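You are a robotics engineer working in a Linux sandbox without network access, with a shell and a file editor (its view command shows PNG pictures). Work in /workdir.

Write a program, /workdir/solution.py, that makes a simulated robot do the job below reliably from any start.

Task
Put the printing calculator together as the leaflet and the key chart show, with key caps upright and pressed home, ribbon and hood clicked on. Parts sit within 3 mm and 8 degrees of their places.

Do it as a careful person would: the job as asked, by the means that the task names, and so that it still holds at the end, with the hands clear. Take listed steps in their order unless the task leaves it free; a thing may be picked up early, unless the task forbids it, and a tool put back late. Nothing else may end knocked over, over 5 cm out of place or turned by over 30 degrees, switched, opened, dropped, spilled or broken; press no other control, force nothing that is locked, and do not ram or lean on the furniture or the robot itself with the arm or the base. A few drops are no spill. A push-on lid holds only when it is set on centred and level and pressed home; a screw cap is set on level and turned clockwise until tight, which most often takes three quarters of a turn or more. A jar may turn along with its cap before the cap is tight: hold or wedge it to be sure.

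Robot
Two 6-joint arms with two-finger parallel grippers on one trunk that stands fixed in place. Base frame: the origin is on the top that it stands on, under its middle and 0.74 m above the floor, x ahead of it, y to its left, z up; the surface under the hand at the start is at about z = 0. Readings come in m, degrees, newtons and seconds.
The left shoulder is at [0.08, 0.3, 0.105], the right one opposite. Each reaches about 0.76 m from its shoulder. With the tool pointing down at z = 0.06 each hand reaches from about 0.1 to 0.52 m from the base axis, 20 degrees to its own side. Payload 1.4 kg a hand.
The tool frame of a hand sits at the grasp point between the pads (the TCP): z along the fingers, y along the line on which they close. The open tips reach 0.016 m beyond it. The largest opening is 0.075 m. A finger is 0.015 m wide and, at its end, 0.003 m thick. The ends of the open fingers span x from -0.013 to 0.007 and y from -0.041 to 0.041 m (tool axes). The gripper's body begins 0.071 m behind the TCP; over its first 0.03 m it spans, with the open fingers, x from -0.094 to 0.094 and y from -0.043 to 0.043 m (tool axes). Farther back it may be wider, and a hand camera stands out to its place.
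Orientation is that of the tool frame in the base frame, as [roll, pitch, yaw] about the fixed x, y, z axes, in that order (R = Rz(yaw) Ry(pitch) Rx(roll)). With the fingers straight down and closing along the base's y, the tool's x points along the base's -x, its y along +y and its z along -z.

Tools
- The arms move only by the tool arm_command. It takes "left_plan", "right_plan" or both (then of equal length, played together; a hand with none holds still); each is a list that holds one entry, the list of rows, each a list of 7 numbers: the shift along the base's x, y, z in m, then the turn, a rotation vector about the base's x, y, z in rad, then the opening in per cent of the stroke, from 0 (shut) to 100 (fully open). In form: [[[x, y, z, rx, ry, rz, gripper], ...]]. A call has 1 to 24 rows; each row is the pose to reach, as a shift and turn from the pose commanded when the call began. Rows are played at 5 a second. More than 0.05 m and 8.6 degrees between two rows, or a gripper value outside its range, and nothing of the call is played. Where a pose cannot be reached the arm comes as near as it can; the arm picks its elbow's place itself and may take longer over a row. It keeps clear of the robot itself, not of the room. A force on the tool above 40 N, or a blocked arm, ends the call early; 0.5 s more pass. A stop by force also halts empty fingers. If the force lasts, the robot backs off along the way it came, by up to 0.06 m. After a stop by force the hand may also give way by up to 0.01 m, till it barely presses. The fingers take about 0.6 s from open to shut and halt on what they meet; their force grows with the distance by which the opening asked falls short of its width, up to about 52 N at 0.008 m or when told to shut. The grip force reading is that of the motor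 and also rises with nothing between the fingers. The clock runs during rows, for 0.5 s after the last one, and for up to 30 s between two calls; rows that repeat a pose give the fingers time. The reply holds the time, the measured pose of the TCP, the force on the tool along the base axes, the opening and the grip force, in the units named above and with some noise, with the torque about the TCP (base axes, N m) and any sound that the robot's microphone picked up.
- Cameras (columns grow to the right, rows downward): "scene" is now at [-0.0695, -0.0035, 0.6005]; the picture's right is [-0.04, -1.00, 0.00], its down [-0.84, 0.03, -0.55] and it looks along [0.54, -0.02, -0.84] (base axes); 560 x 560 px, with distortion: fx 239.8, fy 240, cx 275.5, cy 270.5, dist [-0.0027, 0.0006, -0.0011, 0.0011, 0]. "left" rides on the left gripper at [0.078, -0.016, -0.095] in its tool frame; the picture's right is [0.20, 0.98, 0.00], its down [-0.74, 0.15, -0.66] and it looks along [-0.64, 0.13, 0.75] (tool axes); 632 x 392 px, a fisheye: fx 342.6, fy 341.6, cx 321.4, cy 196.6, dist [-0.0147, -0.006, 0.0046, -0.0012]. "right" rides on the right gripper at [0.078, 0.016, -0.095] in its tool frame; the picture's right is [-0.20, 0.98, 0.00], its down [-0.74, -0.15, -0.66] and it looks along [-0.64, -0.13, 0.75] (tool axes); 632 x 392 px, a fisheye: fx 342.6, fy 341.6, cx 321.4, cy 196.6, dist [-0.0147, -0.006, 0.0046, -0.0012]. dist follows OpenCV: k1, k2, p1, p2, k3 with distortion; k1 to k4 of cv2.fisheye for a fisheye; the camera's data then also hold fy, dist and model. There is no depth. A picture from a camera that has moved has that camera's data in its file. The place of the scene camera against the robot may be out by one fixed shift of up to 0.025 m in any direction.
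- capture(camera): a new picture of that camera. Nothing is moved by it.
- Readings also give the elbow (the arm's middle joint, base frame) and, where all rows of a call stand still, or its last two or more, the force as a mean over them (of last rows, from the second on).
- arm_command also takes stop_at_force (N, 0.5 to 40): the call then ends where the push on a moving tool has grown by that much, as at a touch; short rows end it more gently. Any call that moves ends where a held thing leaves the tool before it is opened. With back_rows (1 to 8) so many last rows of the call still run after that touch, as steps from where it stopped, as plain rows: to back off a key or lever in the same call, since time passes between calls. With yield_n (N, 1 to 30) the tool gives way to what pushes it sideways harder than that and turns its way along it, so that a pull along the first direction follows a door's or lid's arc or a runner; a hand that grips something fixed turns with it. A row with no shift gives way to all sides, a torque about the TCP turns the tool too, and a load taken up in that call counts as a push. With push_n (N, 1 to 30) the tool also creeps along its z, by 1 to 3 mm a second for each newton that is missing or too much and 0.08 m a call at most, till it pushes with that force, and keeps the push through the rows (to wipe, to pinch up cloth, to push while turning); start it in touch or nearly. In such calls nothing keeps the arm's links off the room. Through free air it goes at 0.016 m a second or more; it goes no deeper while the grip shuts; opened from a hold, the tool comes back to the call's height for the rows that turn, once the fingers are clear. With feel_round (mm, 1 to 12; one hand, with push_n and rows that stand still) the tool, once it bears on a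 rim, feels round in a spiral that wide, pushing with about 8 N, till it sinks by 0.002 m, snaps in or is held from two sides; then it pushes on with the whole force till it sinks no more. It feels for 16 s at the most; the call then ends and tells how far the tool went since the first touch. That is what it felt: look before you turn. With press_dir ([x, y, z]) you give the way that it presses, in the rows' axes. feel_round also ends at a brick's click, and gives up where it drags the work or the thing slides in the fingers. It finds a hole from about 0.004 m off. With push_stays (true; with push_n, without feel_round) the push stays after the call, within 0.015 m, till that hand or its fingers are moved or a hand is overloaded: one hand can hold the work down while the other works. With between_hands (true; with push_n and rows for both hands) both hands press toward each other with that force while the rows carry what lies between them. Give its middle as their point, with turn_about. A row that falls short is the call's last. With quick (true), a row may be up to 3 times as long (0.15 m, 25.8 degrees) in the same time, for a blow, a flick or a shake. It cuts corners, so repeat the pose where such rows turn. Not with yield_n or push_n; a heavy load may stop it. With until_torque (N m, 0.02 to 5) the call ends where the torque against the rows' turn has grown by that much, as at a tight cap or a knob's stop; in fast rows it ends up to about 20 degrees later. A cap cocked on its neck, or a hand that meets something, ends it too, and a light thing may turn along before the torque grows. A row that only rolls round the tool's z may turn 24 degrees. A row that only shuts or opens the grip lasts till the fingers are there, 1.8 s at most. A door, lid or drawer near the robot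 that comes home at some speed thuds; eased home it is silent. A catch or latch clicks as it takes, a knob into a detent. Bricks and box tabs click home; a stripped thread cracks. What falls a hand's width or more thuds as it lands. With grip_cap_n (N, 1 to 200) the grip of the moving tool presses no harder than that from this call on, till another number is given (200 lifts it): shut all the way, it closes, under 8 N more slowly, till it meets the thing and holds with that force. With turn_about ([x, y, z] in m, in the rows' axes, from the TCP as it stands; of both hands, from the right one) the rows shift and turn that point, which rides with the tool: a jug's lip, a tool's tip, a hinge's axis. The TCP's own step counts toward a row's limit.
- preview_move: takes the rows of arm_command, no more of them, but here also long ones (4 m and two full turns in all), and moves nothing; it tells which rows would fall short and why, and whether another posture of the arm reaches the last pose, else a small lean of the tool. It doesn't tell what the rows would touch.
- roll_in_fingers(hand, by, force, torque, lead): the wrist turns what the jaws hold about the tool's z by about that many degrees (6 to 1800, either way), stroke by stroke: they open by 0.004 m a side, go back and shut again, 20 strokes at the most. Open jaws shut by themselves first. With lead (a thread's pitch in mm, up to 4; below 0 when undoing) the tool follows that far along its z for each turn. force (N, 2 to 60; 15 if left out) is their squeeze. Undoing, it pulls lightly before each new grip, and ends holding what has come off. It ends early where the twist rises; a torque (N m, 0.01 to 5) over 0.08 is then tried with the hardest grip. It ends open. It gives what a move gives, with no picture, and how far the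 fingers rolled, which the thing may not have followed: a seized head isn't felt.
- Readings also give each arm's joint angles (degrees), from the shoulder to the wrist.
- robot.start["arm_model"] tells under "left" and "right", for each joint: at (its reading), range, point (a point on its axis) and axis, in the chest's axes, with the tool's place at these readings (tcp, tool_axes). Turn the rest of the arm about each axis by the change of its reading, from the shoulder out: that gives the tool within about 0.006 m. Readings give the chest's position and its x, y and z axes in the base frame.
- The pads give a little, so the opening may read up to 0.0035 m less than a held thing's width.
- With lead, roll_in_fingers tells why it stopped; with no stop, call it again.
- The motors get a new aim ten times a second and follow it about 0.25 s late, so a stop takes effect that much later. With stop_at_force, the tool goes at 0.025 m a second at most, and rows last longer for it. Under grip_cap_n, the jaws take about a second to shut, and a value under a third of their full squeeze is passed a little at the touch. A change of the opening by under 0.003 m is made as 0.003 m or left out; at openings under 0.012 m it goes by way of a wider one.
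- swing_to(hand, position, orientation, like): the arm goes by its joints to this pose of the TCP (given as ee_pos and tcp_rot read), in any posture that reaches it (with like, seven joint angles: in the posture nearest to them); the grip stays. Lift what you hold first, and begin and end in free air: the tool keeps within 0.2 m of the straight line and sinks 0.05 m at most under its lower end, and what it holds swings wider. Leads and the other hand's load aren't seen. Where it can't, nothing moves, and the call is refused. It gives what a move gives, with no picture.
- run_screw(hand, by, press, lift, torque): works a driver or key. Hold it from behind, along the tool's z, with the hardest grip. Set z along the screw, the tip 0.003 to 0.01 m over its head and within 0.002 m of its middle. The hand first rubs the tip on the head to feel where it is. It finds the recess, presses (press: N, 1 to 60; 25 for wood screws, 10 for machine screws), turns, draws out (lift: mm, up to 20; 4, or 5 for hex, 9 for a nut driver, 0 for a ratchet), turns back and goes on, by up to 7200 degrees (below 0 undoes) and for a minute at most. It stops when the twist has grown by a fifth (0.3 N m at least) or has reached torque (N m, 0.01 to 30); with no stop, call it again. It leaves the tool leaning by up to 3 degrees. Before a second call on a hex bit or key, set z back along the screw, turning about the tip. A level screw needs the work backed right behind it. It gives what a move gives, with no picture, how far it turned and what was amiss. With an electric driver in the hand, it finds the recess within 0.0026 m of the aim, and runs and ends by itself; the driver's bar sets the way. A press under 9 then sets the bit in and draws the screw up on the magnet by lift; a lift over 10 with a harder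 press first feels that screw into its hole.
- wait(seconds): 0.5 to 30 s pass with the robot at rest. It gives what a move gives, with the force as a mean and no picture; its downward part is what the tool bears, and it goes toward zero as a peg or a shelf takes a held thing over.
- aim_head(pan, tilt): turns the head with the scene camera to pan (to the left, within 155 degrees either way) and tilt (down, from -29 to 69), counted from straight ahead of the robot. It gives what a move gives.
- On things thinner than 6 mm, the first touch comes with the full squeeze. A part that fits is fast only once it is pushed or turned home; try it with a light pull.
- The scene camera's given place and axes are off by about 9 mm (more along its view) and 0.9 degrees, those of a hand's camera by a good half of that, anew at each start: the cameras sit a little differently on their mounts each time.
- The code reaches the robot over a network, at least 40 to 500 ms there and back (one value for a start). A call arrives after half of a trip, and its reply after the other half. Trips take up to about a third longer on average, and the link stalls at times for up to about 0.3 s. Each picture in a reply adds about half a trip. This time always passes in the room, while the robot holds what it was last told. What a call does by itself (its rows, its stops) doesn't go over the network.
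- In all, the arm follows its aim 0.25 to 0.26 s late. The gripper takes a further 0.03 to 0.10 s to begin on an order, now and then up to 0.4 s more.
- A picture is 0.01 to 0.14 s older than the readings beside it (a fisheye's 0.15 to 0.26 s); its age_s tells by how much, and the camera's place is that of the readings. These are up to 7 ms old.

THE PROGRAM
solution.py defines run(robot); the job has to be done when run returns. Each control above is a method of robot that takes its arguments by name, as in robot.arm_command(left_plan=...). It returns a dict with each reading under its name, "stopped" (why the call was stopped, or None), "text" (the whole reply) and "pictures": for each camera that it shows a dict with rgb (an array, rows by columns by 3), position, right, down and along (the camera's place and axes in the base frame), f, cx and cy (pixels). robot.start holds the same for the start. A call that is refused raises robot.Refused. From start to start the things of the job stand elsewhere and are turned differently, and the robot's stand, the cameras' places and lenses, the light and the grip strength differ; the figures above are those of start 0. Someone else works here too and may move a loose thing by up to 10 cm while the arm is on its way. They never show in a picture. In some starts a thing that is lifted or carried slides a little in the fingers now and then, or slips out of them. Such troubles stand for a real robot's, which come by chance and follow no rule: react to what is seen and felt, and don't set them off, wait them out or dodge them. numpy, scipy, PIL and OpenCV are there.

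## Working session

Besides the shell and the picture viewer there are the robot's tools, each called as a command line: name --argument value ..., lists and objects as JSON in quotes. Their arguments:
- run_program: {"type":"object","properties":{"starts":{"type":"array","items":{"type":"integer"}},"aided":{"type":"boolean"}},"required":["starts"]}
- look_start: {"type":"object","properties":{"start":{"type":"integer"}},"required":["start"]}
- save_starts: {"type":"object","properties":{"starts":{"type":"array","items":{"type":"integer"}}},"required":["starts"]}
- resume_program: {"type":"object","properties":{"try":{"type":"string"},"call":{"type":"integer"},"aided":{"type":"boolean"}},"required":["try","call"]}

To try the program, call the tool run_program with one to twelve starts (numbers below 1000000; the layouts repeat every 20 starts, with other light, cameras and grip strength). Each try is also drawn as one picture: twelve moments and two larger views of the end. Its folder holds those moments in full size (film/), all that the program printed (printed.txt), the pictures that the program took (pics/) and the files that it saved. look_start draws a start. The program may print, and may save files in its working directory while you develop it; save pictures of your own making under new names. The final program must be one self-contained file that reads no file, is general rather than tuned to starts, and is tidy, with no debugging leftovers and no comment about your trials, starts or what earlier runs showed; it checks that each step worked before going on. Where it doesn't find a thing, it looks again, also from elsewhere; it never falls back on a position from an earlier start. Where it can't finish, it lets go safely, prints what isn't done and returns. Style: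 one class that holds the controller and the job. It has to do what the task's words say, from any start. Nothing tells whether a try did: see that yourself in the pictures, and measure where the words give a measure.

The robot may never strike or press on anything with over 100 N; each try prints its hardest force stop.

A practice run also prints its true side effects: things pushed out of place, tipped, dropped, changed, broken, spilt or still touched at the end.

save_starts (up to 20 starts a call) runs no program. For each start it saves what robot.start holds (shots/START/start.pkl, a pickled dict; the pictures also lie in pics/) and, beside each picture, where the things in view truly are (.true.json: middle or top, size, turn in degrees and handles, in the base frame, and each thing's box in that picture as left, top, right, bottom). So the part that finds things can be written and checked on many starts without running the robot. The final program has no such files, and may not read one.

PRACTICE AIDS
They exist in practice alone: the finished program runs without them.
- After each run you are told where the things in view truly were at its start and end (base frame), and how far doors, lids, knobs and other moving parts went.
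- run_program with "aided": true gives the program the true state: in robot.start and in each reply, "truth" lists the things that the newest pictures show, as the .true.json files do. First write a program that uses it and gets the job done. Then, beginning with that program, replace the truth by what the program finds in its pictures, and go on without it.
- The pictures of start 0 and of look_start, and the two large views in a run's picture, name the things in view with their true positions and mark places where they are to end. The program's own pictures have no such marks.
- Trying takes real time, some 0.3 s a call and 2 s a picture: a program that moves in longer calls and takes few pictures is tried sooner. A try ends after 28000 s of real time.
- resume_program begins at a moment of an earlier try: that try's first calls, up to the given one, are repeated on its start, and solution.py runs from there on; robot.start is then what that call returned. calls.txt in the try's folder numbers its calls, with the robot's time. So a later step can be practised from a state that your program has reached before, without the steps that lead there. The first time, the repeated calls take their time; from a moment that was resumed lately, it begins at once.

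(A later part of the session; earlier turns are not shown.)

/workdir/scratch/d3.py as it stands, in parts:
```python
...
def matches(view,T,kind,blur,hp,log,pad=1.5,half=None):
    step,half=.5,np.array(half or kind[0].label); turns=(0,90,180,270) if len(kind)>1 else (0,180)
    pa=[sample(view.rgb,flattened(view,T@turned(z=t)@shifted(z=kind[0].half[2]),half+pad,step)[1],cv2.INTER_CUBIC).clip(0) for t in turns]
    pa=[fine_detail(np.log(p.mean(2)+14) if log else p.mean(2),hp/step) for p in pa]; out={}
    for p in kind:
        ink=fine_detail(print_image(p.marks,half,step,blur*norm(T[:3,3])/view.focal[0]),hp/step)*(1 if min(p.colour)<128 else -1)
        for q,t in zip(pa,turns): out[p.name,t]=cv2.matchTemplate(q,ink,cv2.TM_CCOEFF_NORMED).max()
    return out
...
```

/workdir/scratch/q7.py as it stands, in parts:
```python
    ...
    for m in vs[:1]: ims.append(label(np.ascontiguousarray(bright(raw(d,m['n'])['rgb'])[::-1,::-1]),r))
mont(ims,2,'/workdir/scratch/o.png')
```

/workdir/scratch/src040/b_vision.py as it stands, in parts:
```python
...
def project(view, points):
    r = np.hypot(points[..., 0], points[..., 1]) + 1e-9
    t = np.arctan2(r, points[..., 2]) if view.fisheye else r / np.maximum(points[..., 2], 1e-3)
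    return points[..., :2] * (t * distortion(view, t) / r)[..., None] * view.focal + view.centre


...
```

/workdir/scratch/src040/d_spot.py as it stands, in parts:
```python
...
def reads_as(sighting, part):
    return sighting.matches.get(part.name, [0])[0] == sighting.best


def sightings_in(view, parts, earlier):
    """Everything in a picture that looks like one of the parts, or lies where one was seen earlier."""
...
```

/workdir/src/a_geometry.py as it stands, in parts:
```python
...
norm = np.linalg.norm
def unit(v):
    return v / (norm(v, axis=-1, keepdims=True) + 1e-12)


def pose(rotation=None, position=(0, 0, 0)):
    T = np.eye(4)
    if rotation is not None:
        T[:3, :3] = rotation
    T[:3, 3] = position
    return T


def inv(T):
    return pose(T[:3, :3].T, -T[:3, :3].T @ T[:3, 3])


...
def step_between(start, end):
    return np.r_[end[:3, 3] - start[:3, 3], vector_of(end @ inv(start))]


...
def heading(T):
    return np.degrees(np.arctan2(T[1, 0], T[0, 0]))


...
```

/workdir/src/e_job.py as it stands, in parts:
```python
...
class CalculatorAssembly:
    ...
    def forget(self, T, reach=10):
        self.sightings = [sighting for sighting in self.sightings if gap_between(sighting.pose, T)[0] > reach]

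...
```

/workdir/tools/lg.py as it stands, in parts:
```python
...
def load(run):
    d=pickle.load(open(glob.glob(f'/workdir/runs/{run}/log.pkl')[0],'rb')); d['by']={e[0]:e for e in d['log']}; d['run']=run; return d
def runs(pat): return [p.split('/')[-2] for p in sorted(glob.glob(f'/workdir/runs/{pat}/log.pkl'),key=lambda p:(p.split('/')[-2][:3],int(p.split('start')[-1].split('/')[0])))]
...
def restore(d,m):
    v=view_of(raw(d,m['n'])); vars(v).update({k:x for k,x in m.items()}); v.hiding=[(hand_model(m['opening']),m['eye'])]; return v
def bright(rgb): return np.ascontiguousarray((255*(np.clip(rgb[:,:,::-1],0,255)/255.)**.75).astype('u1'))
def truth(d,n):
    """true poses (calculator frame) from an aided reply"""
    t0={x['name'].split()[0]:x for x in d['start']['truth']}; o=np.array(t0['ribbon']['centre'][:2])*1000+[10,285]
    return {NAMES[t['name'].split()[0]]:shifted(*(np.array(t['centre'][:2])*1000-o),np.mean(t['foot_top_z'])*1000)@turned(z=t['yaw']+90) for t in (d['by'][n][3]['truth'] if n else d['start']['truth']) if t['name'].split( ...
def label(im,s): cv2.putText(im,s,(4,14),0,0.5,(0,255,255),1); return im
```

```bash
cd /workdir; cat src/d_spot.py; cat scratch/dev.py scratch/e7.py
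```

```text
# ---------------------------------------------------------------- finding loose parts

def flattened(view, T, half, step):
    """The pixels of a patch in the plane z = 0 of a pose in the camera; its x runs up and its y to the left."""
    x, y = np.meshgrid(-spread(half[0], step), -spread(half[1], step), indexing='ij')
    points = apply(T, np.dstack([x, y, 0 * x]))
    return points, project(view, points)


def print_image(marks, half, step, blur):
    """Strokes, each a width and a run of points (to the right, upward), as ink on a patch."""
    fine = np.zeros([round(2 * h / step + 1) * 4 for h in half], np.uint8)
    for width, *path in marks:
        points = (np.reshape(path, (-1, 2)) * [1, -1] / step * 4 + np.array(fine.shape[::-1]) / 2 - 0.5) * 16
        cv2.polylines(fine, [np.round(points).astype(np.int32)], False, 255, round(width / step * 4), cv2.LINE_AA, 4)
    ink = cv2.resize(fine, None, fx=0.25, fy=0.25, interpolation=cv2.INTER_AREA).astype(np.float32)
    return cv2.GaussianBlur(ink, (0, 0), sigmaX=blur[1], sigmaY=blur[0])


def fine_detail(image):
    return image - cv2.GaussianBlur(image, (0, 0), 3.2)


def print_match(view, T, part, margin=(1.5, 1.5), step=0.5):
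    """How well the top of a thing at T shows the part's print, and the pose near T that centres the print."""
    pixels = flattened(view, T @ shifted(z=part.half[2]), np.add(part.label, margin), step)[1]
    blur = [1.1 / max(norm(np.diff(pixels, axis=axis), axis=2).mean(), 0.1) for axis in (0, 1)]
    patch = fine_detail(np.log(sample(view.rgb, pixels).mean(2) + 14))
    ink = fine_detail(print_image(part.marks, part.label, step, blur)) * (1 if min(part.colour) < 128 else -1)
    scores = cv2.matchTemplate(patch, ink, cv2.TM_CCOEFF_NORMED)
    return scores.max(), T @ shifted(*(margin - step * np.array(np.unravel_index(scores.argmax(), scores.shape))))


def print_matches(view, T, parts):
    """For each part, how well a thing at T shows its print, and the turn at which it does."""
    return {part.name: max((print_match(view, T @ turned(z=turn), part)[0], turn)
                           for turn in range(0, 360, 90 if part.half[0] == part.half[1] else 180)) for part in parts}


def tint(rgb):
    """Colour on a scale where hue counts for more than light and shade."""
    level = np.log(np.add(rgb, 14.0))
    return 3 * level - 2 * level.mean(-1, keepdims=True)


def plan_view(view, level, hiding, step=2.0):
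    """A level around the camera as seen from straight above, and where it is in plain sight."""
    middle = shifted(*inv(view.frame)[:2, 3], level)
    points, pixels = flattened(view, view.frame @ middle, (300, 300), step)
    coarse = unit(points[::2, ::2])
    hidden = (cast(hiding, coarse.reshape(-1, 3))[2] >= 0).reshape(coarse.shape[:2])
    hidden = cv2.resize(cv2.dilate(hidden.astype(np.uint8), None), points.shape[:2])
    known = inside(view, pixels, 1) & (hidden == 0) & (apply(inv(view.room), points)[..., 0] < BOARD_FOOT)
    return Record(middle=middle, step=step, tint=tint(sample(view.rgb, pixels)), known=known)


def blobs(plan, part, count):
    """Poses at which something of the part's size and colour stands out from the ground on every side."""
    image = np.dstack([plan.known * (plan.tint @ unit(tint(part.colour) - tint(GROUND))), plan.known]).astype('f4')
    size, centre = plan.known.shape, (np.array(plan.known.shape) - 1) / 2
    length = np.round(1.6 * part.half[:2] / plan.step).astype(int)
    reach = np.round(np.add.outer(part.half[:2], [-6, 0.5 * part.half[2] + 6]) / plan.step).astype(int)
    yaws = np.arange(0, 90, 45) if length[0] == length[1] else np.arange(0, 180, 15)
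    scores = []
    for yaw in yaws:
        turn = cv2.getRotationMatrix2D(centre, -float(yaw), 1)
        squared = cv2.warpAffine(image, turn, size)
        strips = np.array([[np.roll(blurred, sign * offset, axis) for offset in reach[axis]]
                           for axis, blurred in enumerate((cv2.blur(squared, (length[1], 5)),
                                                           cv2.blur(squared, (5, length[0])))) for sign in (1, -1)])
        means, seen = strips[..., 0] / (strips[..., 1] + 1e-6), (strips[..., 1] > 0.25).all(1)
        contrasts = np.where(seen, np.tanh(means[:, 0] - means[:, 1]), 0.2)
        score = np.where(seen.sum(0) > 2, contrasts.min(0) + contrasts.mean(0) / 2, 0)
        scores.append(cv2.warpAffine(score.astype('f4'), turn, size, flags=cv2.WARP_INVERSE_MAP))
    best, found = cv2.GaussianBlur(np.max(scores, 0), (0, 0), 1.5), []
    while len(found) < count and best.max() > 0.15:
        row, column = np.unravel_index(best.argmax(), size)
        yaw = yaws[np.argmax([score[row, column] for score in scores])]
        found.append(plan.middle @ shifted(*(centre - [row, column]) * plan.step) @ turned(z=yaw))
        cv2.circle(best, (int(column), int(row)), int(1.3 * reach[:, 1].min()), 0, -1)
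    return found


def tray_near(view, T):
    """The pose near T whose outline parts a tray's brown from the table's green; or None."""
    redness, ring = tint(view.rgb) @ [1, -1, 0], grid(spread(1, 0.1), spread(1, 0.1), [1])
    ring = ring[np.abs(ring[:, :2]).max(1) > 0.95]
    for step in (6, 1):
        poses = around(T, spread(10 * step, step), spread(10 * step, step), [0], spread(2 * step, step / 2))
        inner, outer = (sample(redness, project_all(view, view.frame @ poses, ring * [*TRAY_HALF + margin, TRAY_RIM]))
                        for margin in (-step - 1, step + 1))
        scores = np.clip(inner - outer, -0.6, 0.6).mean(1)
        T = poses[scores.argmax()]
    return T if scores.max() > 0.15 else None


RESTING = (10, 10, 1, 0.003, 0.003, 0.2)


def poses_near(T, doubt):
    return around(T, spread(doubt, doubt / 7), spread(doubt, doubt / 7), yaw=spread(12, 6))


def outline_near(view, part, guess, doubt):
    """Fits the outline of the part's kind to something that rests within doubt of a guess in the camera."""
    starts = [search(view, part.model, T, poses_near(T, doubt), view.hiding, 1, 1.5)[0]
              for T in around(guess, yaw=(-30, 0, 30) if part.half[0] == part.half[1] else (0,))]
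    starts += search(view, part.model, guess, poses_near(guess, doubt / 3), view.hiding, 1, 1.5)
    return best_of(fit(view, part.model, T, view.hiding, RESTING, (4, 3)) for T in starts)


def locate(view, part, guess, candidates, slack):
    """The part's pose in the camera: of the outlines that fit near a guess, the one that also shows its print."""
    starts = [guess] + search(view, part.model, guess, candidates, view.hiding, 2, 1.5)
    if part.marks:
        starts.append(print_match(view, guess, part, np.round(0.4 * part.half[:2]) + 4)[1])
    fits = [fit(view, part.model, T, view.hiding, slack, (4, 3), guess) for T in starts]
    for found in fits:
        found.match = print_match(view, found.pose, part)[0] if part.marks else found.share
    return max(fits, key=lambda found: found.share + 2 * found.match)


def misread(view, part, found, parts):
    """Whether a thing that was located as the part plainly shows another print, or the print turned."""
    alike = [other for other in parts if other.kind == part.kind and part.marks]
    return any(match > max(0.6, found.match + 0.1) for match, _ in print_matches(view, found.pose, alike).values())


def identify(view, kind, guess):
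    """The sighting of a thing near the guess, with what it reads as among parts of one kind; or None."""
    found = outline_near(view, kind[0], view.frame @ guess, 8 + 0.3 * kind[0].half.max())
    if found.share < 0.45 or found.count < 25 or not inside(view, project(view, found.pose[:3, 3]), 1):
        return None
    matches = {kind[0].name: (found.share, 0)}
    if kind[0].marks:
        matches = print_matches(view, found.pose, kind)
        part = max(kind, key=lambda p: matches[p.name])
        T = found.pose @ turned(z=matches[part.name][1])
        found = locate(view, part, T, poses_near(T, 4), RESTING)
        matches = print_matches(view, found.pose, kind)
    best = max(matches.values())[0]
    if found.share < 0.5 or best < 0.55:
        return None
    return Record(pose=inv(view.frame) @ found.pose, shape=kind[0], matches=matches, best=best,
                  trust=best - norm(found.pose[:3, 3]) / 1500)


def reads_as(sighting, part):
    return sighting.matches.get(part.name, [0])[0] == sighting.best


def sightings_in(view, parts, earlier):
    """Everything in a picture that looks like one of the parts, or lies where one was seen earlier."""
    plan, kinds, sightings = plan_view(view, TRAY_FLOOR + 10, view.hiding), {}, []
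    for part in parts:
        kinds.setdefault(part.kind, []).append(part)
    for key, kind in kinds.items():
        for guess in [s.pose for s in earlier if s.shape.kind == key] + blobs(plan, kind[0], len(kind) + 4):
            sightings.append(identify(view, kind, shifted(z=TRAY_FLOOR + kind[0].half[2] - guess[2, 3]) @ guess))
    return distinct(filter(None, sightings))


def distinct(sightings):
    """Of sightings at one spot, the most trustworthy."""
    kept = []
    for new in sorted(sightings, key=lambda s: -s.trust):
        if all(clearance(new.pose[None, :3, 3], [(old.shape.model, old.pose)]) > 3 for old in kept):
            kept.append(new)
    return kept


# ---------------------------------------------------------------- finding parts that have tumbled

TUMBLED = (5, 5, 5, 0.25, 0.25, 0.25)
LYING = (5, 5, 2, 0.01, 0.01, 0.25)


def novelties(view, earlier, part):
    """Scores and lines of sight of things with the part's size and colour that no earlier view shows there."""
    now = tint(view.rgb)
    ground = np.median(now, (0, 1))
    colour = tint(body_colour(part)) - ground
    likeness = np.clip(1.5 * (now - ground) @ colour / (colour @ colour) - 0.3, 0, 1)
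    change = np.min([norm(cv2.GaussianBlur(now - tint(old.rgb), (0, 0), 0.8), axis=2) for old in earlier], 0)
    size = np.sqrt(part.half[0] * part.half[1]) * view.focal[0] / norm(view.frame[:3, 3])
    score = cv2.GaussianBlur(likeness * np.clip(3 * change - 0.4, 0, 1), (0, 0), 0.7 * size)
    peaks = (score == cv2.dilate(score, np.ones((round(1.5 * size) * 2 + 1,) * 2))) & (score > 0.1)
    return zip(score[peaks], rays(view, np.argwhere(peaks)[:, ::-1]) @ view.frame[:3, :3])


def resting_places(eye, sight, part, scene):
    """The points of a line of sight, from far to near, at which the part's middle may rest on things of the scene."""
    depth = cast([(model, shifted(*-eye) @ T) for model, T in scene], sight[None])[0][0]
    line = eye + np.outer(min(depth, 2000) - np.arange(0, 120, 2), sight)
    free = np.array([clearance(point[None], scene, 50) for point in line])
    least, middling, _ = np.sort(part.half)
    far, near = (np.argmax(free >= radius) for radius in (least, middling + 8))
    return np.linspace(line[far], line[max(far, near)], 2 + max(0, near - far) // 7)


def fit_across(views, shape, T, slack):
    """Fits a pose against the calculator to several pictures, one after the other."""
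    doubt, shares = np.diag(np.square(slack)), []
    for view in views:
        found = fit(view, shape.model, view.frame @ T, view.hiding, doubt, (5, 3))
        T = inv(view.frame) @ found.pose
        doubt = np.linalg.inv(np.linalg.inv(doubt) + found.information / 2) + np.diag(np.repeat([0.7, 0.01], 3) ** 2)
        shares.append(found.share * min(1, found.count / 20))
    return Record(shape=shape, pose=T, share=np.mean(shares))


def faces_shown(views, part, T):
    """How well a part at T shows its print on top, or its socket underneath."""
    underside, matches = Record(half=part.half, marks=SOCKET, colour=WHITE, label=(6, 6)), [0.35]
    for view in views if part.marks else ():
        seen = view.frame @ T
        facing = -unit(seen[:3, 3]) @ seen[:3, 2]
        if facing > 0.2:
            matches.append(print_matches(view, seen, [part])[part.name][0])
        elif facing < -0.2:
            matches.append(print_match(view, seen @ turned(y=180), underside)[0])
    return np.mean(matches)


def settle(views, shape, T, flat):
    """Fits a stand-in that lies near T, flat on the ground or else anyhow."""
    view, T = views[0], views[0].frame @ T
    T = search(view, shape.model, T, poses_near(T, 5 + 0.3 * shape.half.max()), view.hiding, 1, 1.5)[0]
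    found = fit_across(views, shape, inv(view.frame) @ T, LYING if flat else TUMBLED)
    return Record(**vars(found), flat=flat, merit=found.share + 0.12 * flat)


def tumbled_pose(views, part, places):
    """The stand-in, and its pose, that best explain pictures of a part that lies anyhow near one of the places."""
    slant, fits = min(30, 300 / part.half.max()), []
    tilts = [turned(x=angle) for angle in spread(84 if part.rolls else 42 * (part.half[1] > 20), 21)]
    if not part.rolls:
        tilts += [turned(slant * np.cos(a), slant * np.sin(a)) for a in np.radians(np.arange(0, 360, 60))]
    for shape in postures(part):
        starts = [(place, tilt, False) for place in places for tilt in tilts]
        if places[0][2] < shape.half[2] + 14:
            starts.append(((*places[0][:2], TRAY_FLOOR / 2 + shape.half[2]), np.eye(4), True))
        fits += [settle(views, shape, shifted(*place) @ turned(z=yaw) @ tilt, flat) for place, tilt, flat in starts
                 for yaw in np.arange(-90, 0 if shape.half[0] == shape.half[1] else 90, 22.5)]
    for order in (views[::-1], views):
        fits += [settle(order, f.shape, shifted(z=share * part.half.min()) @ f.pose, f.flat)
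                 for f in by_merit(fits)[:8] for share in ((0,) if f.flat else (-0.6, 0, 0.6))]
    choices = [Record(**{**vars(f), 'shape': Record(**{**vars(f.shape), 'turn': turn}),
                         'merit': f.merit + 0.4 * faces_shown(views, part, f.pose @ turn)})
               for f in by_merit(fits)[:20] for turn in (f.shape.turn, f.shape.turn @ turned(y=180))]
    return by_merit(choices)[0]


# ================= development only
import pickle, time, traceback
np.set_printoptions(suppress=True,linewidth=220,precision=2)
K=np.repeat([1,57.3],3)
def show(T): return f'{T[:3,3]} {Rotation.from_matrix(T[:3,:3]).as_euler("xyz",degrees=True)}'
NAMES=dict(zero='0',one='1',two='2',three='3',four='4',five='5',six='6',seven='7',eight='8',nine='9',plus='+',minus='-',total='T',printer='hood',paper='roll',ribbon='ribbon')
class Spy:
    def __init__(s,robot):
        s.robot=robot; s.start=robot.start; s.Refused=robot.Refused; s.log=[]; s.n=0; s.views=[]; s.note=lambda *a:0
    def __getattr__(s,name):
        f=getattr(s.robot,name)
        def call(**k):
            s.n+=1
            if s.n>MAXCALLS: raise KeyboardInterrupt
            r=f(**k); s.log.append((s.n,name,k,r))
            extra=[l for l in r['text'].split('\n') if not l.startswith(('left_','right_','chest','head','clock','left joints','right joints','truth','stops so far'))] if name=='arm_command' else []
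            if r['stopped'] or extra: s.note('   #',name,str(r['stopped'])[:150],str(extra)[:300])
            return r
        return call
LAST=[0]; MAXCALLS=1000
_locate,_sightings_in,_fit=locate,sightings_in,fit
def locate(view,part,guess,*a):
    r=LAST[0]=_locate(view,part,guess,*a); view.located=r; view.name=part.name; view.guess=guess; return r
def sightings_in(view,*a):
    r=_sightings_in(view,*a); view.fresh=[Record(**{**vars(s),'shape':s.shape.name}) for s in r]; return r
def fit(view,model,*a,**k):
    r=_fit(view,model,*a,**k)
    if len(model.solids)>20 and r.share>=getattr(view,'found',r).share: view.found=r
    return r
def spied(robot,body):
    spy=Spy(robot); job=CalculatorAssembly(spy); look=job.look; t0=time.process_time()
    def seen(arm):
        v=look(arm); v.n=spy.n; v.hand=arm.hand; v.eye=arm.eye; v.opening=job.opening(arm); v.kin=v.frame; v.held=arm.held and arm.held.part.name; v.fitted=[p.name for p in job.parts if p.fitted]; v.by=traceback.extract_stack()[-2].name; v.world=job.world
        spy.views.append(v)
        if len(spy.views)>3: spy.views[-4]=slim(spy.views[-4])
        return v
    slim=lambda v:v if isinstance(v,dict) else {k:x for k,x in vars(v).items() if k not in('rgb','light','hiding')}
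    job.look=seen; job.spy=spy
    try: body(job)
    finally:
        print('calls',spy.n,'pictures',len(spy.views),'cpu',round(time.process_time()-t0),'clock',job.readings['clock'])
        pickle.dump(dict(start=spy.start,log=spy.log,views=[slim(v) for v in spy.views],world=job.world),open('log.pkl','wb'))
def body(job):
    notes=open('notes.txt','w'); spy=job.spy
    def note(*a): print(spy.n,*a,file=notes,flush=True)
    spy.note=note
    def wrap(name,after):
        f=getattr(job,name)
        def g(*a,**k):
            try: r=f(*a,**k)
            except Setback as e: note('!!',name,e); raise
            after(r,*a); return r
        setattr(job,name,g)
    V=lambda:spy.views[-1]
    Q=lambda:'q %.2f %.2f'%(V().located.share,V().located.match)
    R=lambda:'reg %.2f %d'%(V().found.share,V().found.count) if hasattr(V(),'found') else 'noreg'
    def yl(T): return '%.0f/%.0f'%(np.degrees(np.arctan2(-T[0,1],T[1,1])),np.degrees(np.arctan2(np.cross(T[:3,1],UP)@T[:3,2],-T[2,2])))
    def planned(h): return h and f'{h.arm.hand[0]}{yl(h.grasp)} spare {h.spare} merit {h.merit:.0f}'
    wrap('plan_fitting',lambda r,p,s:note('== plan',p.name,planned(r),show(s)))
    wrap('plan_setting_down',lambda r,p,sh,s:note('== move',p.name,planned(r),show(s@sh.turn),r and f'tool {yl(s@r.grasp)} -> {yl(r.target@r.grasp)} at {r.target[:3,3]} left {work_left(sh,r.target):.0f}'))
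    wrap('scan',lambda r,*a:note('scan',' '.join('%s:%.2f'%(max(s.matches,key=s.matches.get),s.best) for s in r)))
    wrap('pick_up',lambda r,h:note('picked',Q(),untwist(h.in_hand@h.grasp)[[0,2,4]]*[1,1,57],round(job.opening(h.arm),1)))
    wrap('watch',lambda r,h,*a:note('  off',step_between(h.part.seat,r.part)*K,'inhand',untwist(inv(r.tool)@r.part@h.grasp)[[0,1,2,4]]*[1,1,1,57],Q(),R(),'F',job.readings[h.arm.hand+'_ft_force']))
    wrap('feel_depth',lambda r,h,v:note('  felt',step_between(h.part.seat,v.part)[:3]))
    wrap('press_home',lambda r,a,p:note('  pressed',r)); wrap('press_with_tips',lambda r,h:note('!! tips',job.clicked))
    wrap('creep',lambda r,a,s,l:l>24.5 and note('  mode c'))
    wrap('suspects',lambda r,p:note('suspects',[(x[0].round().tolist(),x[-1].round().tolist(),len(x)) for x in r]))
    wrap('move_frame',lambda r,T:note('FRAME',show(T)))
    wrap('set_on',lambda *a:0); wrap('approach',lambda *a:0); wrap('lower_and_let_go',lambda r,h,T:note('set down',T[:3,3])); wrap('put_back',lambda r,h:note('!! put back'))
    wrap('sits_right',lambda r,v,p:note('seen' if p.fitted else 'sits',p.name,r,step_between(p.seat,inv(v.frame)@LAST[0].pose)*K,'q %.2f %.2f'%(LAST[0].share,LAST[0].match),R()))
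    for name,after in (('tumbled_pose',lambda r:note('tumbled %.2f %.2f %d'%(r.share,r.merit,r.flat),show(r.pose@r.shape.turn))),):
        def g(*a,f=globals()[name],after=after): r=f(*a); after(r); return r
        globals()[name]=g
    try: tweak(job); job.assemble()
    except BaseException as e: print('FAILED',repr(e)); note(traceback.format_exc())
def run(robot): spied(robot,body)
def tweak(job): pass
```

```bash
cd /workdir; head -120 runs/043_start434/notes.txt | cut -c1-220; cat runs/043_start434/printed.txt
```

```text
4 FRAME [ 352.15 -106.28   -1.16] [ 0.05 -0.11 -1.47]
14 scan 4:0.93 0:0.87 7:0.87 -:0.84 T:0.83 1:0.77
17 scan +:0.96 7:0.86 1:0.85 5:0.87 9:0.83 3:0.75
28 scan 6:0.95 roll:0.93 8:0.90 2:0.88
33 scan 0:0.86 -:0.86 T:0.83 7:0.82 3:0.72 4:0.60
37 scan 6:0.94 8:0.89 2:0.87 roll:0.89
41 scan T:0.85 0:0.85 -:0.85 4:0.78 1:0.80 7:0.76 +:0.79 4:0.71
45 scan 8:0.93 2:0.90 6:0.90 ribbon:0.82 roll:0.59
47 == plan ribbon r-0/10 spare 24 merit 42 [ -10.01 -285.93   12.12] [0.   0.   0.25]
49 scan ribbon:0.82
55 picked q 0.65 0.78 [ 0.3   0.96 -0.16] 55.1
58   off [ 1.61 -0.82 35.13  0.43  2.74 -0.04] inhand [-0.61  0.09  0.84  2.81] q 0.77 0.78 reg 0.62 377 F [0.4, -0.1, 0.8]
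60   off [-0.62  1.15 16.72  0.55 -2.59  1.3 ] inhand [ 0.22 -0.3   0.92 -0.29] q 0.66 0.83 reg 0.69 471 F [-0.3, 0.0, 0.7]
61   mode c
62   off [-0.35  0.12  1.79 -0.12 -0.51 -0.54] inhand [ 0.28  0.02  0.93 -0.21] q 0.82 0.80 reg 0.73 511 F [2.2, 0.1, 6.1]
63    # arm_command None ['heard: snap']
63   pressed True
67 sits ribbon True [-0.37  0.08  0.39 -0.06 -0.17 -0.98] q 0.85 0.83 reg 0.65 463
71 scan 4:0.92 0:0.88 -:0.87 T:0.84 7:0.85 3:0.72 4:0.58
75 scan 6:0.94 8:0.92 roll:0.90 2:0.87
79 scan -:0.90 T:0.86 0:0.84 4:0.79 +:0.79 1:0.73 7:0.69 7:0.68
83 scan 8:0.94 2:0.91 6:0.94
87 scan T:0.87 -:0.83 +:0.84 0:0.76 4:0.73 1:0.75 7:0.73 3:0.73 9:0.65 5:0.66
91 scan hood:0.92 2:0.88 6:0.82 8:0.81
93 == plan hood r90/10 spare 24 merit 36 [  75.54 -231.43   17.66] [0.  0.  0.1]
95 scan hood:0.89 8:0.90 2:0.82
101 picked q 0.90 0.92 [ 0.16 -0.9   0.13] 51.5
104   off [ 4.12  0.89 43.06  0.61 -1.85  0.14] inhand [ 0.14 -0.01 -1.71  0.15] q 0.86 0.92 reg 0.80 619 F [-0.7, 0.4, 1.1]
106   off [-2.15 -0.55 18.99 -0.83  0.28 -0.07] inhand [ 0.09  0.01 -1.71  0.2 ] q 0.96 0.91 reg 0.79 699 F [1.3, 0.1, 0.2]
108   off [-0.49  1.28 24.52  0.09  0.02  0.06] inhand [ 0.14  0.04 -1.74  0.22] q 0.93 0.91 reg 0.79 658 F [0.0, 0.0, 0.1]
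109   mode c
110   off [ 0.36  0.05  0.96  0.2   0.1  -0.04] inhand [-0.04  0.   -1.72  0.16] q 0.91 0.92 reg 0.81 733 F [1.5, 0.1, 5.0]
111    # arm_command None ['heard: snap']
111   pressed True
115 sits hood True [ 0.22  0.25 -0.15 -0.19  0.    0.06] q 0.83 0.90 reg 0.66 632
117 == plan roll r90/5 spare 24 merit 38 [  -9.72 -186.08   28.28] [0.  0.  0.1]
119 scan 8:0.90 roll:0.87 2:0.88
125 picked q 0.83 0.83 [-0.48  0.06 -0.03] 47.5
128   off [-0.21  0.92 57.58  0.58 -0.51  0.36] inhand [-0.79 -0.   -0.55 -0.83] q 0.93 0.93 reg 0.85 508 F [-0.6, 0.2, -0.7]
130   off [ 2.37 -0.86 35.94  0.6   0.62  0.31] inhand [-0.59 -0.04 -0.49 -1.07] q 0.89 0.89 reg 0.84 497 F [1.2, -0.1, -1.0]
132   off [ 0.35 -0.1  40.94 -0.11  0.07 -0.16] inhand [-0.66 -0.02 -0.5  -0.94] q 0.93 0.93 reg 0.85 511 F [0.2, 0.5, -0.4]
133   mode c
134   off [-0.65  0.06 24.28 -0.36  0.17  0.09] inhand [-0.9  -0.01 -0.57 -0.63] q 0.87 0.87 reg 0.83 457 F [0.0, 0.4, 0.5]
136   off [ 0.55  1.05  0.72 -0.16 -0.44  0.2 ] inhand [-1.09  0.   -0.59 -0.47] q 0.66 0.66 reg 0.75 319 F [1.7, 0.4, 0.9]
136   pressed True
140 sits roll True [-0.2   0.22  0.35 -0.3  -0.25 -0.32] q 0.80 0.80 reg 0.77 469
142 == plan 7 r-0/20 spare 24 merit 36 [  8.5  200.62  11.09] [ 0.    0.   96.28]
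144 scan 7:0.93 T:0.94 +:0.90 1:0.90 3:0.86 4:0.90 4:0.87 0:0.79
150 picked q 0.57 0.92 [ 0.06 -0.86  0.14] 16.2
153   off [-0.53  4.93 32.7   0.26  0.19 -0.06] inhand [ 0.53  0.02 -0.22  1.22] q 0.94 0.88 reg 0.72 723 F [0.0, -0.2, 0.1]
155   off [ 1.29 -1.21 13.18 -0.13 -0.36 -0.51] inhand [ 0.57  0.05 -0.36  0.47] q 0.94 0.91 reg 0.72 739 F [0.6, -0.1, 1.5]
156   mode c
157   off [ 0.54 -0.16  1.29  0.13 -0.01  0.01] inhand [ 0.54  0.03 -0.37  0.58] q 0.96 0.91 reg 0.69 667 F [0.3, 0.2, 5.1]
158    # arm_command None ['heard: snap']
158   pressed True
162 sits 7 True [ 0.99 -0.2  -0.54  1.27  1.07 -0.01] q 0.83 0.93 reg 0.68 692
164 == plan 8 r-0/10 spare 24 merit 38 [ -95.59 -230.45    9.27] [ 0.    0.   -4.04]
166 scan 6:0.91 8:0.88 2:0.87
172 picked q 0.82 0.87 [ 0.7  -2.49 -0.24] 16.2
175   off [ 0.4   2.41 28.    0.65  0.92 -0.17] inhand [-0.07  0.   -2.71  1.31] q 0.96 0.71 reg 0.77 677 F [0.2, 0.4, 0.5]
177   off [ 0.64  0.01 14.24 -0.25 -0.36 -0.17] inhand [ 0.01  0.08 -2.88  0.43] q 0.87 0.88 reg 0.77 662 F [0.5, -0.2, -1.0]
178   mode c
179   off [ 0.4  -0.14  1.77 -0.07 -0.53 -0.13] inhand [-0.02  0.13 -2.95  0.16] q 0.80 0.85 reg 0.73 660 F [0.9, 0.1, 5.2]
180    # arm_command None ['heard: snap']
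180   pressed True
184 sits 8 True [ 0.28  0.05 -0.5  -0.05 -0.95 -0.44] q 0.91 0.88 reg 0.73 624
188 scan 4:0.90 0:0.88 -:0.87 T:0.83 9:0.69 3:0.70
192 scan 6:0.94 2:0.83
196 scan T:0.86 0:0.84 -:0.87 4:0.80 +:0.84 1:0.80 1:0.63
200 scan 2:0.90 6:0.92
204 scan T:0.88 +:0.86 -:0.79 0:0.76 4:0.75 1:0.74 5:0.69 9:0.63 4:0.63
208 scan 2:0.88 6:0.84
211 scan 2:0.91 4:0.92 T:0.88 0:0.83 3:0.85 6:0.85 1:0.81 +:0.78
215 scan +:0.97 1:0.87 5:0.89 9:0.86 3:0.81
220 scan +:0.93 -:0.91 3:0.88 1:0.88 4:0.87 5:0.80 9:0.74
224 scan 
228 scan +:0.91 9:0.77 5:0.78 3:0.75 1:0.69
232 scan 
237 scan 1:0.92 4:0.86 -:0.85 9:0.81 3:0.80 5:0.78 T:0.65
241 scan 6:0.92
245 scan T:0.87 0:0.86 -:0.89 4:0.83 +:0.85 1:0.77 3:0.74 9:0.66 5:0.66
249 scan 6:0.93 2:0.86
253 scan T:0.87 +:0.88 5:0.78 4:0.73 1:0.74 9:0.71 3:0.69
257 scan 
262 scan T:0.87 -:0.81
267 scan -:0.81 0:0.70 1:0.73 4:0.60
272 scan -:0.85 T:0.82 0:0.68 1:0.71 4:0.61 4:0.55
276 scan 2:0.90 6:0.85
279 scan 0:0.88 4:0.89 2:0.84 T:0.85 4:0.82 4:0.82 1:0.78
279 !! approach 9 is not to be found within reach
282 FRAME [-2.99  0.41  5.46] [0.03 0.04 0.52]
292 scan 4:0.92 0:0.89 -:0.85 T:0.84 3:0.69 9:0.63
295 scan +:0.95 1:0.90 5:0.90 9:0.87 3:0.84
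306 scan 6:0.94 2:0.88
310 == plan 9 l-0/30 spare 24 merit 36 [ 10.98 319.48  10.71] [  0.     0.   -85.49]
312 scan 9:0.92 -:0.91 5:0.85 T:0.83 4:0.77 1:0.69 0:0.65
322 picked q 0.86 0.85 [ 0.22 -2.87  0.11] 15.8
326   off [ 0.87 -1.77 29.48 -0.85  0.87 -1.39] inhand [ 1.15  0.34 -0.51  1.16] q 0.96 0.80 reg 0.65 379 F [0.0, 0.4, 1.1]
328   off [ 1.82  0.63  5.72  0.56  0.37 -0.27] inhand [ 1.12  0.47 -0.66  0.57] q 0.98 0.91 reg 0.64 463 F [0.4, -1.5, 0.1]
329   mode c
330   off [-0.05 -0.09  6.24 -0.46 -0.51 -0.06] inhand [ 1.16  0.39 -0.67  0.38] q 0.96 0.88 reg 0.64 471 F [0.3, 0.3, 2.5]
330   felt [-1.19 -0.26  6.8 ]
331   mode c
332   off [0.91 0.18 1.28 0.79 0.32 0.23] inhand [ 1.79  0.26 -1.67  0.7 ] q 0.96 0.91 reg 0.63 457 F [-0.3, -1.5, 2.2]
333    # arm_command None ['heard: snap']
333   pressed True
337 sits 9 True [ 0.76  0.18 -0.17 -0.3   1.27  0.54] q 0.76 0.88 reg 0.60 297
339 == plan - l-90/30 spare 24 merit 33 [-51.18 318.15   9.97] [ 0.   0.  97.9]
341 scan -:0.96 T:0.93 4:0.83 1:0.83 +:0.74 3:0.62
347 picked q 0.61 0.96 [ 1.15 -1.87  0.05] 16.2
352   off [ 0.4  -2.31 29.61  0.61 -0.97  0.62] inhand [ 1.01 -0.25 -1.67  0.79] q 0.93 0.93 reg 0.70 232 F [0.2, -0.2, 0.4]
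354   off [ 2.    1.79  8.18  0.82  0.03 -0.59] inhand [ 1.   -0.4  -1.68  0.99] q 0.81 0.88 reg 0.62 246 F [0.9, -1.1, 0.6]
356   off [-0.38 -0.18 12.3   0.29 -0.21  0.78] inhand [ 1.02 -0.4  -1.68  0.97] q 0.71 0.92 reg 0.64 233 F [0.3, -0.3, -0.1]
357   mode c
358   off [ 0.19  1.87  2.53  0.08  0.27 -0.43] inhand [ 1.01 -0.33 -1.69  1.16] q 0.72 0.91 reg 0.67 234 F [-0.3, -1.0, 2.0]
359    # arm_command None ['heard: snap']
359   pressed True
363 sits - True [ 0.02  0.49  0.78 -1.27 -0.28 -0.67] q 0.81 0.95 reg 0.50 170
365 == plan 4 l-0/10 spare 24 merit 39 [-48.24 259.43  10.16] [  0.     0.   -87.31]
367 scan T:0.93 1:0.87 +:0.89 4:0.85 5:0.84 0:0.82 3:0.70
setback: 9 is not to be found within reach
the calculator is put together
calls 594 pictures 164 cpu 297 clock 1397.9
```

```bash
cd /workdir; cat > scratch/t9.py <<'E'
from tools.lg import *
d=load('043_start434')
tr=truth(d,0); print({k:v[:2,3].round() for k,v in tr.items()})
for m in d['views']:
    if 'fresh' in m:
        for s in m['fresh']:
            if np.linalg.norm(s.pose[:2,3]-tr['9'][:2,3])<25 or ('9' in s.matches and max(s.matches,key=s.matches.get)=='9'):
                print(m['n'],m['by'],s.shape,s.pose[:3,3].round(),round(heading(s.pose)),'trust %.2f'%s.trust,sorted([(round(float(v[0]),2),k) for k,v in s.matches.items()])[::-1][:3])
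E
python -m scratch.t9
```

```text
{'roll': array([ -10., -185.]), '0': array([-109.,  256.]), '1': array([  9., 256.]), '2': array([ -95., -170.]), '3': array([ 70., 196.]), '4': array([-51., 256.]), '5': array([ 69., 316.]), '6': array([ -95., -290.]), '7': array([ 10., 196.]), '8': array([ -95., -230.]), '9': array([  9., 316.]), 'T': array([-50., 196.]), '+': array([ 69., 256.]), '-': array([-51., 316.]), 'ribbon': array([ -10., -285.]), 'hood': array([  73., -230.])}
17 look_near 7 [  8. 320.  11.] -85 trust 0.67 [(0.83, '9'), (0.66, '8'), (0.66, '6')]
33 look_near 7 [  8. 317.  10.] 94 trust 0.40 [(0.6, '4'), (0.52, '9'), (0.49, '2')]
41 look_near 7 [  9. 316.  10.] 95 trust 0.48 [(0.71, '4'), (0.59, '2'), (0.56, '9')]
71 look_near 7 [  9. 317.  10.] 94 trust 0.38 [(0.58, '4'), (0.56, '6'), (0.54, '9')]
79 look_near 7 [  9. 317.  10.] -86 trust 0.45 [(0.68, '7'), (0.65, '2'), (0.64, '9')]
87 look_near 7 [  6. 320.  10.] -90 trust 0.46 [(0.65, '9'), (0.6, '7'), (0.53, '8')]
144 look_near 7 [  6. 315.  10.] 93 trust 0.73 [(0.9, '4'), (0.76, '3'), (0.74, '8')]
188 look_near 9 [  8. 317.  11.] -83 trust 0.50 [(0.69, '9'), (0.64, '4'), (0.54, '2')]
196 look_near 9 [  9. 317.  11.] -86 trust 0.40 [(0.63, '1'), (0.6, '6'), (0.59, '4')]
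204 look_near 9 [  6. 320.  10.] -89 trust 0.45 [(0.63, '9'), (0.59, '6'), (0.45, '4')]
215 look_near 9 [  8. 319.  11.] -86 trust 0.71 [(0.86, '9'), (0.69, '6'), (0.6, '2')]
220 look_near 9 [  8. 317.  11.] -86 trust 0.55 [(0.74, '9'), (0.65, '6'), (0.56, '4')]
228 look_near 9 [  6. 320.  10.] -85 trust 0.62 [(0.77, '9'), (0.67, '6'), (0.64, '2')]
237 look_near 9 [  8. 318.  11.] -86 trust 0.64 [(0.81, '9'), (0.69, '6'), (0.59, '2')]
245 look_near 9 [  9. 317.  11.] -88 trust 0.45 [(0.66, '9'), (0.61, '6'), (0.56, '1')]
253 look_near 9 [  6. 320.  11.] -89 trust 0.55 [(0.71, '9'), (0.61, '2'), (0.56, '6')]
272 look_near 9 [  6. 319.  11.] 89 trust 0.34 [(0.55, '4'), (0.46, '5'), (0.44, '3')]
279 look_near 9 [  9. 317.  11.] 95 trust 0.51 [(0.82, '4'), (0.8, '9'), (0.76, '6')]
292 look_near 9 [ 12. 320.  11.] -83 trust 0.44 [(0.63, '9'), (0.59, '6'), (0.52, '5')]
295 look_near 9 [ 11. 319.  11.] -85 trust 0.71 [(0.87, '9'), (0.71, '6'), (0.63, '2')]
312 look_near 9 [  9. 318.  10.] -85 trust 0.82 [(0.92, '9'), (0.67, '6'), (0.67, '2')]
```

```bash
cd /workdir; cat > scratch/t10.py <<'E'
from tools.lg import *
d=load('043_start434')
tr=truth(d,0)
ims=[]
for m in d['views']:
    if m['n'] in (144,279,41,215):
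        v=restore(d,m); im=bright(raw(d,m['n'])['rgb'])
        for s in m['fresh']:
            p=project(v,(v.frame@s.pose)[:3,3]); nm=max(s.matches,key=s.matches.get)
            cv2.putText(im,'%s %.2f'%(nm,s.best),(int(p[0])-20,int(p[1])+28),0,0.45,(0,0,255),1)
            if np.linalg.norm(s.pose[:2,3]-tr['9'][:2,3])<10:
                c=(v.frame@s.pose); print(m['n'],p,np.linalg.norm(c[:3,3]),'facing',-unit(c[:3,3])@c[:3,2])
        ims.append(label(im,str(m['n'])))
cv2.imwrite('scratch/o.png',np.vstack([np.hstack(ims[:2]),np.hstack(ims[2:])]))
E
python -m scratch.t10
```

```text
41 [485.36 217.97] 342.86688861202225 facing 0.621165695998618
144 [333.03 211.31] 259.96260436274457 facing 0.44290416809161043
215 [451.11  50.04] 233.05193958009463 facing 0.8968710644033245
279 [616.51 201.52] 454.83467202776774 facing 0.47699043518116807
```

View /workdir/scratch/o.png

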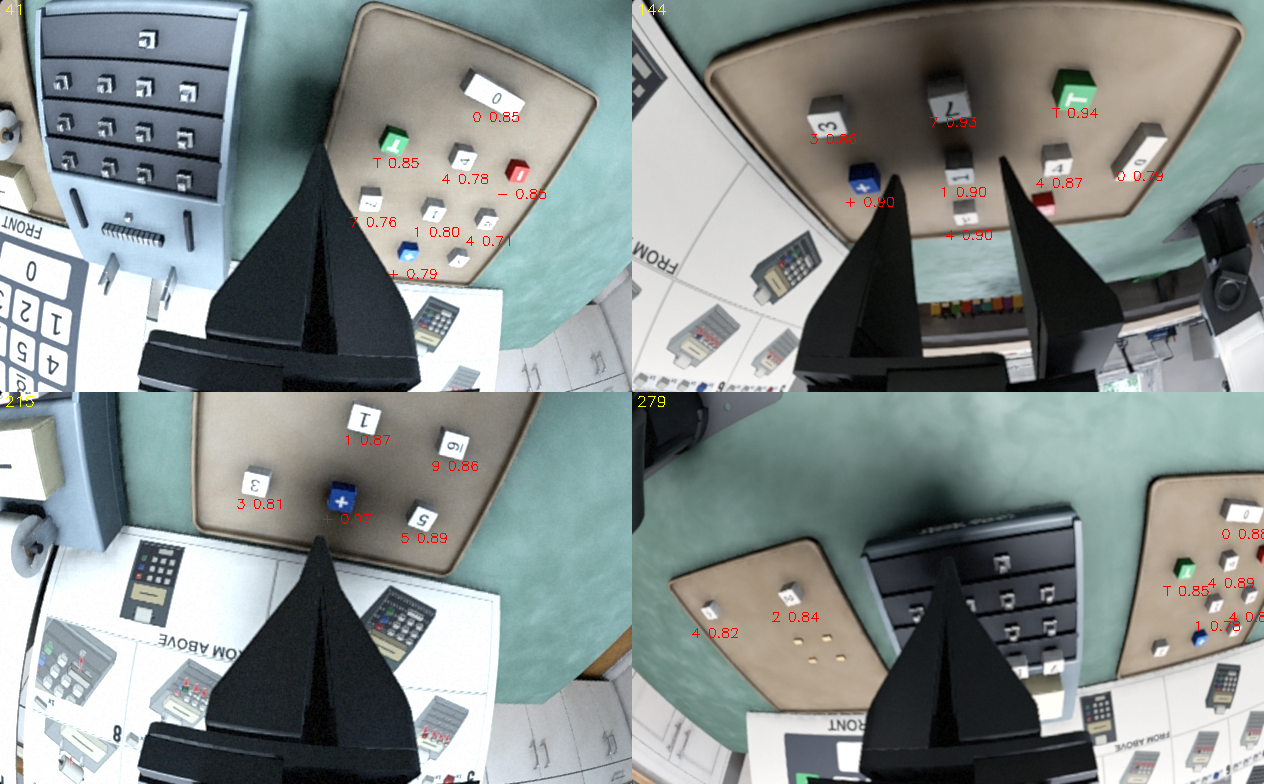

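```bash
cd /workdir; cat > scratch/t11.py <<'E'
from tools.lg import *
import pickle
rows=[]
for run in runs('03*')+runs('04*'):
    try: d=load(run); tr=truth(d,0)
    except Exception as e: load.cache_clear(); continue
    for m in d['views']:
        for s in m.get('fresh',[]):
            nm=max(s.matches,key=s.matches.get)
            near=min(tr,key=lambda k:np.linalg.norm(tr[k][:2,3]-s.pose[:2,3]))
            if np.linalg.norm(tr[near][:2,3]-s.pose[:2,3])>12 or len(near)>1: continue
            c=m['frame']@s.pose; dist=np.linalg.norm(c[:3,3]); f=-unit(c[:3,3])@c[:3,2]
            rows.append((run,m['n'],near,nm,s.best,dist,f,m['by']))
    load.cache_clear()
pickle.dump(rows,open('scratch/rows.pkl','wb'))
print(len(rows),len({r[0] for r in rows}))
E
time python -m scratch.t11
cat > scratch/t12.py <<'E'
import pickle,numpy as np,collections
rows=pickle.load(open('scratch/rows.pkl','rb'))
ok=np.array([r[2]==r[3] for r in rows]); b,d,f=(np.array([r[k] for r in rows]) for k in (4,5,6))
print(ok.mean())
for name,t in (('old',b-d/1500),('slant',b-d/f/1500),('slant2000',b-d/f/2000),('slant1000',b-d/f/1000),('sqrt',b-d/np.sqrt(f)/1500)):
    w=np.sort(t[~ok])[::-1]; print(name,'top wrong',w[:8].round(2),'share of right above top wrong',(t[ok]>w[0]).mean().round(2),'above 10th',(t[ok]>w[9]).mean().round(2),'right >0.2',(t[ok]>0.2).mean().round(3))
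    g=collections.defaultdict(list)
    for r,x,o in zip(rows,t,ok): g[r[0],r[2]].append((x,o))
    print('   spots whose best is wrong',sum(not max(v)[1] for v in g.values()),'of',len(g), 'min best right',min(max(x for x,o in v if o) for v in g.values() if any(o for _,o in v)).round(2))
for r in sorted([r for r in rows if r[2]!=r[3]],key=lambda r:-(r[4]-r[5]/r[6]/1500))[:15]: print(r[0],r[1],r[2],r[3],round(r[4],2),round(r[5]),round(r[6],2))
E
python scratch/t12.py
```

```text
3221 42
0.9760943806271344
old top wrong [0.82 0.8  0.8  0.79 0.79 0.79 0.78 0.78] share of right above top wrong 0.06 above 10th 0.58 right >0.2 1.0
   spots whose best is wrong 4 of 543 min best right 0.64
slant top wrong [0.78 0.78 0.77 0.77 0.76 0.76 0.76 0.75] share of right above top wrong 0.1 above 10th 0.84 right >0.2 0.995
   spots whose best is wrong 3 of 543 min best right 0.5
slant2000 top wrong [0.82 0.81 0.8  0.8  0.8  0.8  0.79 0.79] share of right above top wrong 0.1 above 10th 0.83 right >0.2 0.999
   spots whose best is wrong 3 of 543 min best right 0.59
slant1000 top wrong [0.71 0.71 0.7  0.7  0.7  0.69 0.69 0.69] share of right above top wrong 0.08 above 10th 0.79 right >0.2 0.964
   spots whose best is wrong 3 of 543 min best right 0.32
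sqrt top wrong [0.8  0.78 0.78 0.78 0.78 0.78 0.77 0.77] share of right above top wrong 0.07 above 10th 0.79 right >0.2 0.999
   spots whose best is wrong 3 of 543 min best right 0.58
038_start12 322 9 - 0.93 159 0.71
035_start7 388 7 2 0.9 163 0.88
035_start7 395 7 2 0.89 149 0.81
037_start9 449 7 5 0.91 178 0.84
037_start9 454 7 5 0.9 156 0.73
038_start12 315 9 - 0.91 183 0.82
037_start9 446 7 5 0.89 169 0.87
038_start12 318 9 - 0.9 183 0.82
035_start7 391 7 2 0.88 164 0.86
035_start10 278 9 8 0.86 255 0.55
038_start3 233 T + 0.64 155 0.93
043_start434 144 9 4 0.9 260 0.44
030_start30 14 9 7 0.79 298 0.71
035_start0 217 3 1 0.82 325 0.66
043_start431 81 8 roll 0.61 153 0.82
real	0m5.163s
user	0m2.887s
sys	0m2.381s
```

```bash
cd /workdir; python - <<'E'
from tools.ed import sub
sub('d',"""    return Record(pose=inv(view.frame) @ found.pose, shape=kind[0], matches=matches, best=best,
                  trust=best - norm(found.pose[:3, 3]) / 1500)""","""    sight = found.pose[:3, 3]
    coarseness = norm(sight) / max(-unit(sight) @ found.pose[:3, 2], 0.1)  # of the top's picture: far or aslant
    return Record(pose=inv(view.frame) @ found.pose, shape=kind[0], matches=matches, best=best,
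                  trust=best - coarseness / 1500)""")
sub('e',"""        \"\"\"Notes the loose parts that stand upright in a picture, and returns these sightings.\"\"\"
        fresh = sightings_in(view, [part for part in self.parts if not part.fitted], expected)
""","""        \"\"\"Notes the loose parts that stand upright in a picture, and returns these sightings.

        A clear sighting of the part that is due next overrules what was seen at its spot before.
        \"\"\"
        loose = [part for part in self.parts if not part.fitted]
        fresh = sightings_in(view, loose, expected)
        for seen in fresh:
            if reads_as(seen, loose[0]) and seen.trust > 0.6:
                self.forget(seen.pose)
""")
E
cat > scratch/t13.py <<'E'
from tools.lg import *
out=[]
for run in runs('03*')+runs('04*'):
    try: d=load(run)
    except Exception as e: continue
    for m in d['views']:
        if m['by']=='straddle' and 'located' in m:
            f=m['located']
            if f.share<0.5: out.append((run,m['n'],m['name'],round(f.share,2),round(float(f.match),2),f.count,step_between(m['guess'],f.pose)[:3].round(1)))
    load.cache_clear()
for o in out: print(*o)
E
python -m scratch.t13
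```

```text
032_start3 60 ribbon 0.38 0.38 52 [-0.9 -2.  -1.7]
032_start6 39 ribbon 0.46 0.79 77 [-1.1 -2.  -0.6]
032_start6 59 ribbon 0.43 0.79 73 [-0.4 -0.4  0.2]
033_start302 311 6 0.49 0.91 38 [0.3 0.5 0.2]
033_start302 433 T 0.43 0.94 33 [-0.  -0.2 -0.3]
033_start303 61 ribbon 0.46 0.46 63 [0.8 1.2 0.7]
033_start303 63 ribbon 0.48 0.48 63 [0.7 0.9 0. ]
033_start303 421 T 0.46 0.94 36 [ 0.5 -1.  -0.8]
033_start306 55 ribbon 0.45 0.76 75 [ 0.2 -0.2 -0.6]
034_start304 37 ribbon 0.49 0.73 82 [ 1.2 -0.6 -0.6]
034_start305 39 ribbon 0.45 0.81 76 [ 0.7 -0.5  0.3]
035_start6 39 ribbon 0.45 0.79 76 [ 0.5 -0.6 -0.8]
035_start6 346 6 0.49 0.49 36 [0.1 0.5 0.5]
035_start6 348 6 0.47 0.47 36 [-0.3  0.9  0.3]
035_start6 510 2 0.49 0.92 38 [-0.2  0.6 -0.3]
035_start7 503 T 0.42 0.42 22 [-0.1  0.8  0.6]
036_start2 67 ribbon 0.47 0.79 79 [-0.1 -0.4 -0.3]
036_start2 652 T 0.44 0.94 34 [-0.4 -0.9 -0.3]
036_start9 248 8 0.46 0.89 36 [ 0.5  0.4 -0.4]
036_start304 37 ribbon 0.48 0.81 81 [ 1.6 -0.6 -0.3]
037_start2 67 ribbon 0.46 0.81 78 [ 0.9 -0.4 -0.3]
038_start4 209 - 0.37 0.96 26 [-0.3  0.2  0.1]
038_start11 38 ribbon 0.47 0.79 79 [1.2 0.2 0.5]
038_start11 274 6 0.49 0.49 27 [-2.2 -5.1 -0. ]
039_start11 39 ribbon 0.48 0.81 80 [ 1.8 -0.3  0.2]
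041_start408 39 ribbon 0.49 0.8 83 [ 0.7 -0.6 -0.8]
041_start408 41 ribbon 0.49 0.77 83 [ 0.7 -0.3 -1.3]
041_start408 43 ribbon 0.43 0.79 73 [ 0.7 -0.1 -1. ]
043_start408 39 ribbon 0.48 0.79 80 [ 1.  -0.3 -1. ]
043_start423 139 8 0.42 0.88 31 [-0.7  1.   0.1]
043_start423 337 2 0.49 0.91 36 [-0.4  0.1  0.1]
043_start423 384 T 0.38 0.98 30 [ 0.7 -0.5  0.6]
043_start428 55 ribbon 0.49 0.81 82 [ 0.1 -0.7 -0.7]
043_start428 404 T 0.35 0.95 27 [0.3 0.5 0.3]
043_start431 39 ribbon 0.49 0.8 82 [ 0.  -0.3  0.5]
```

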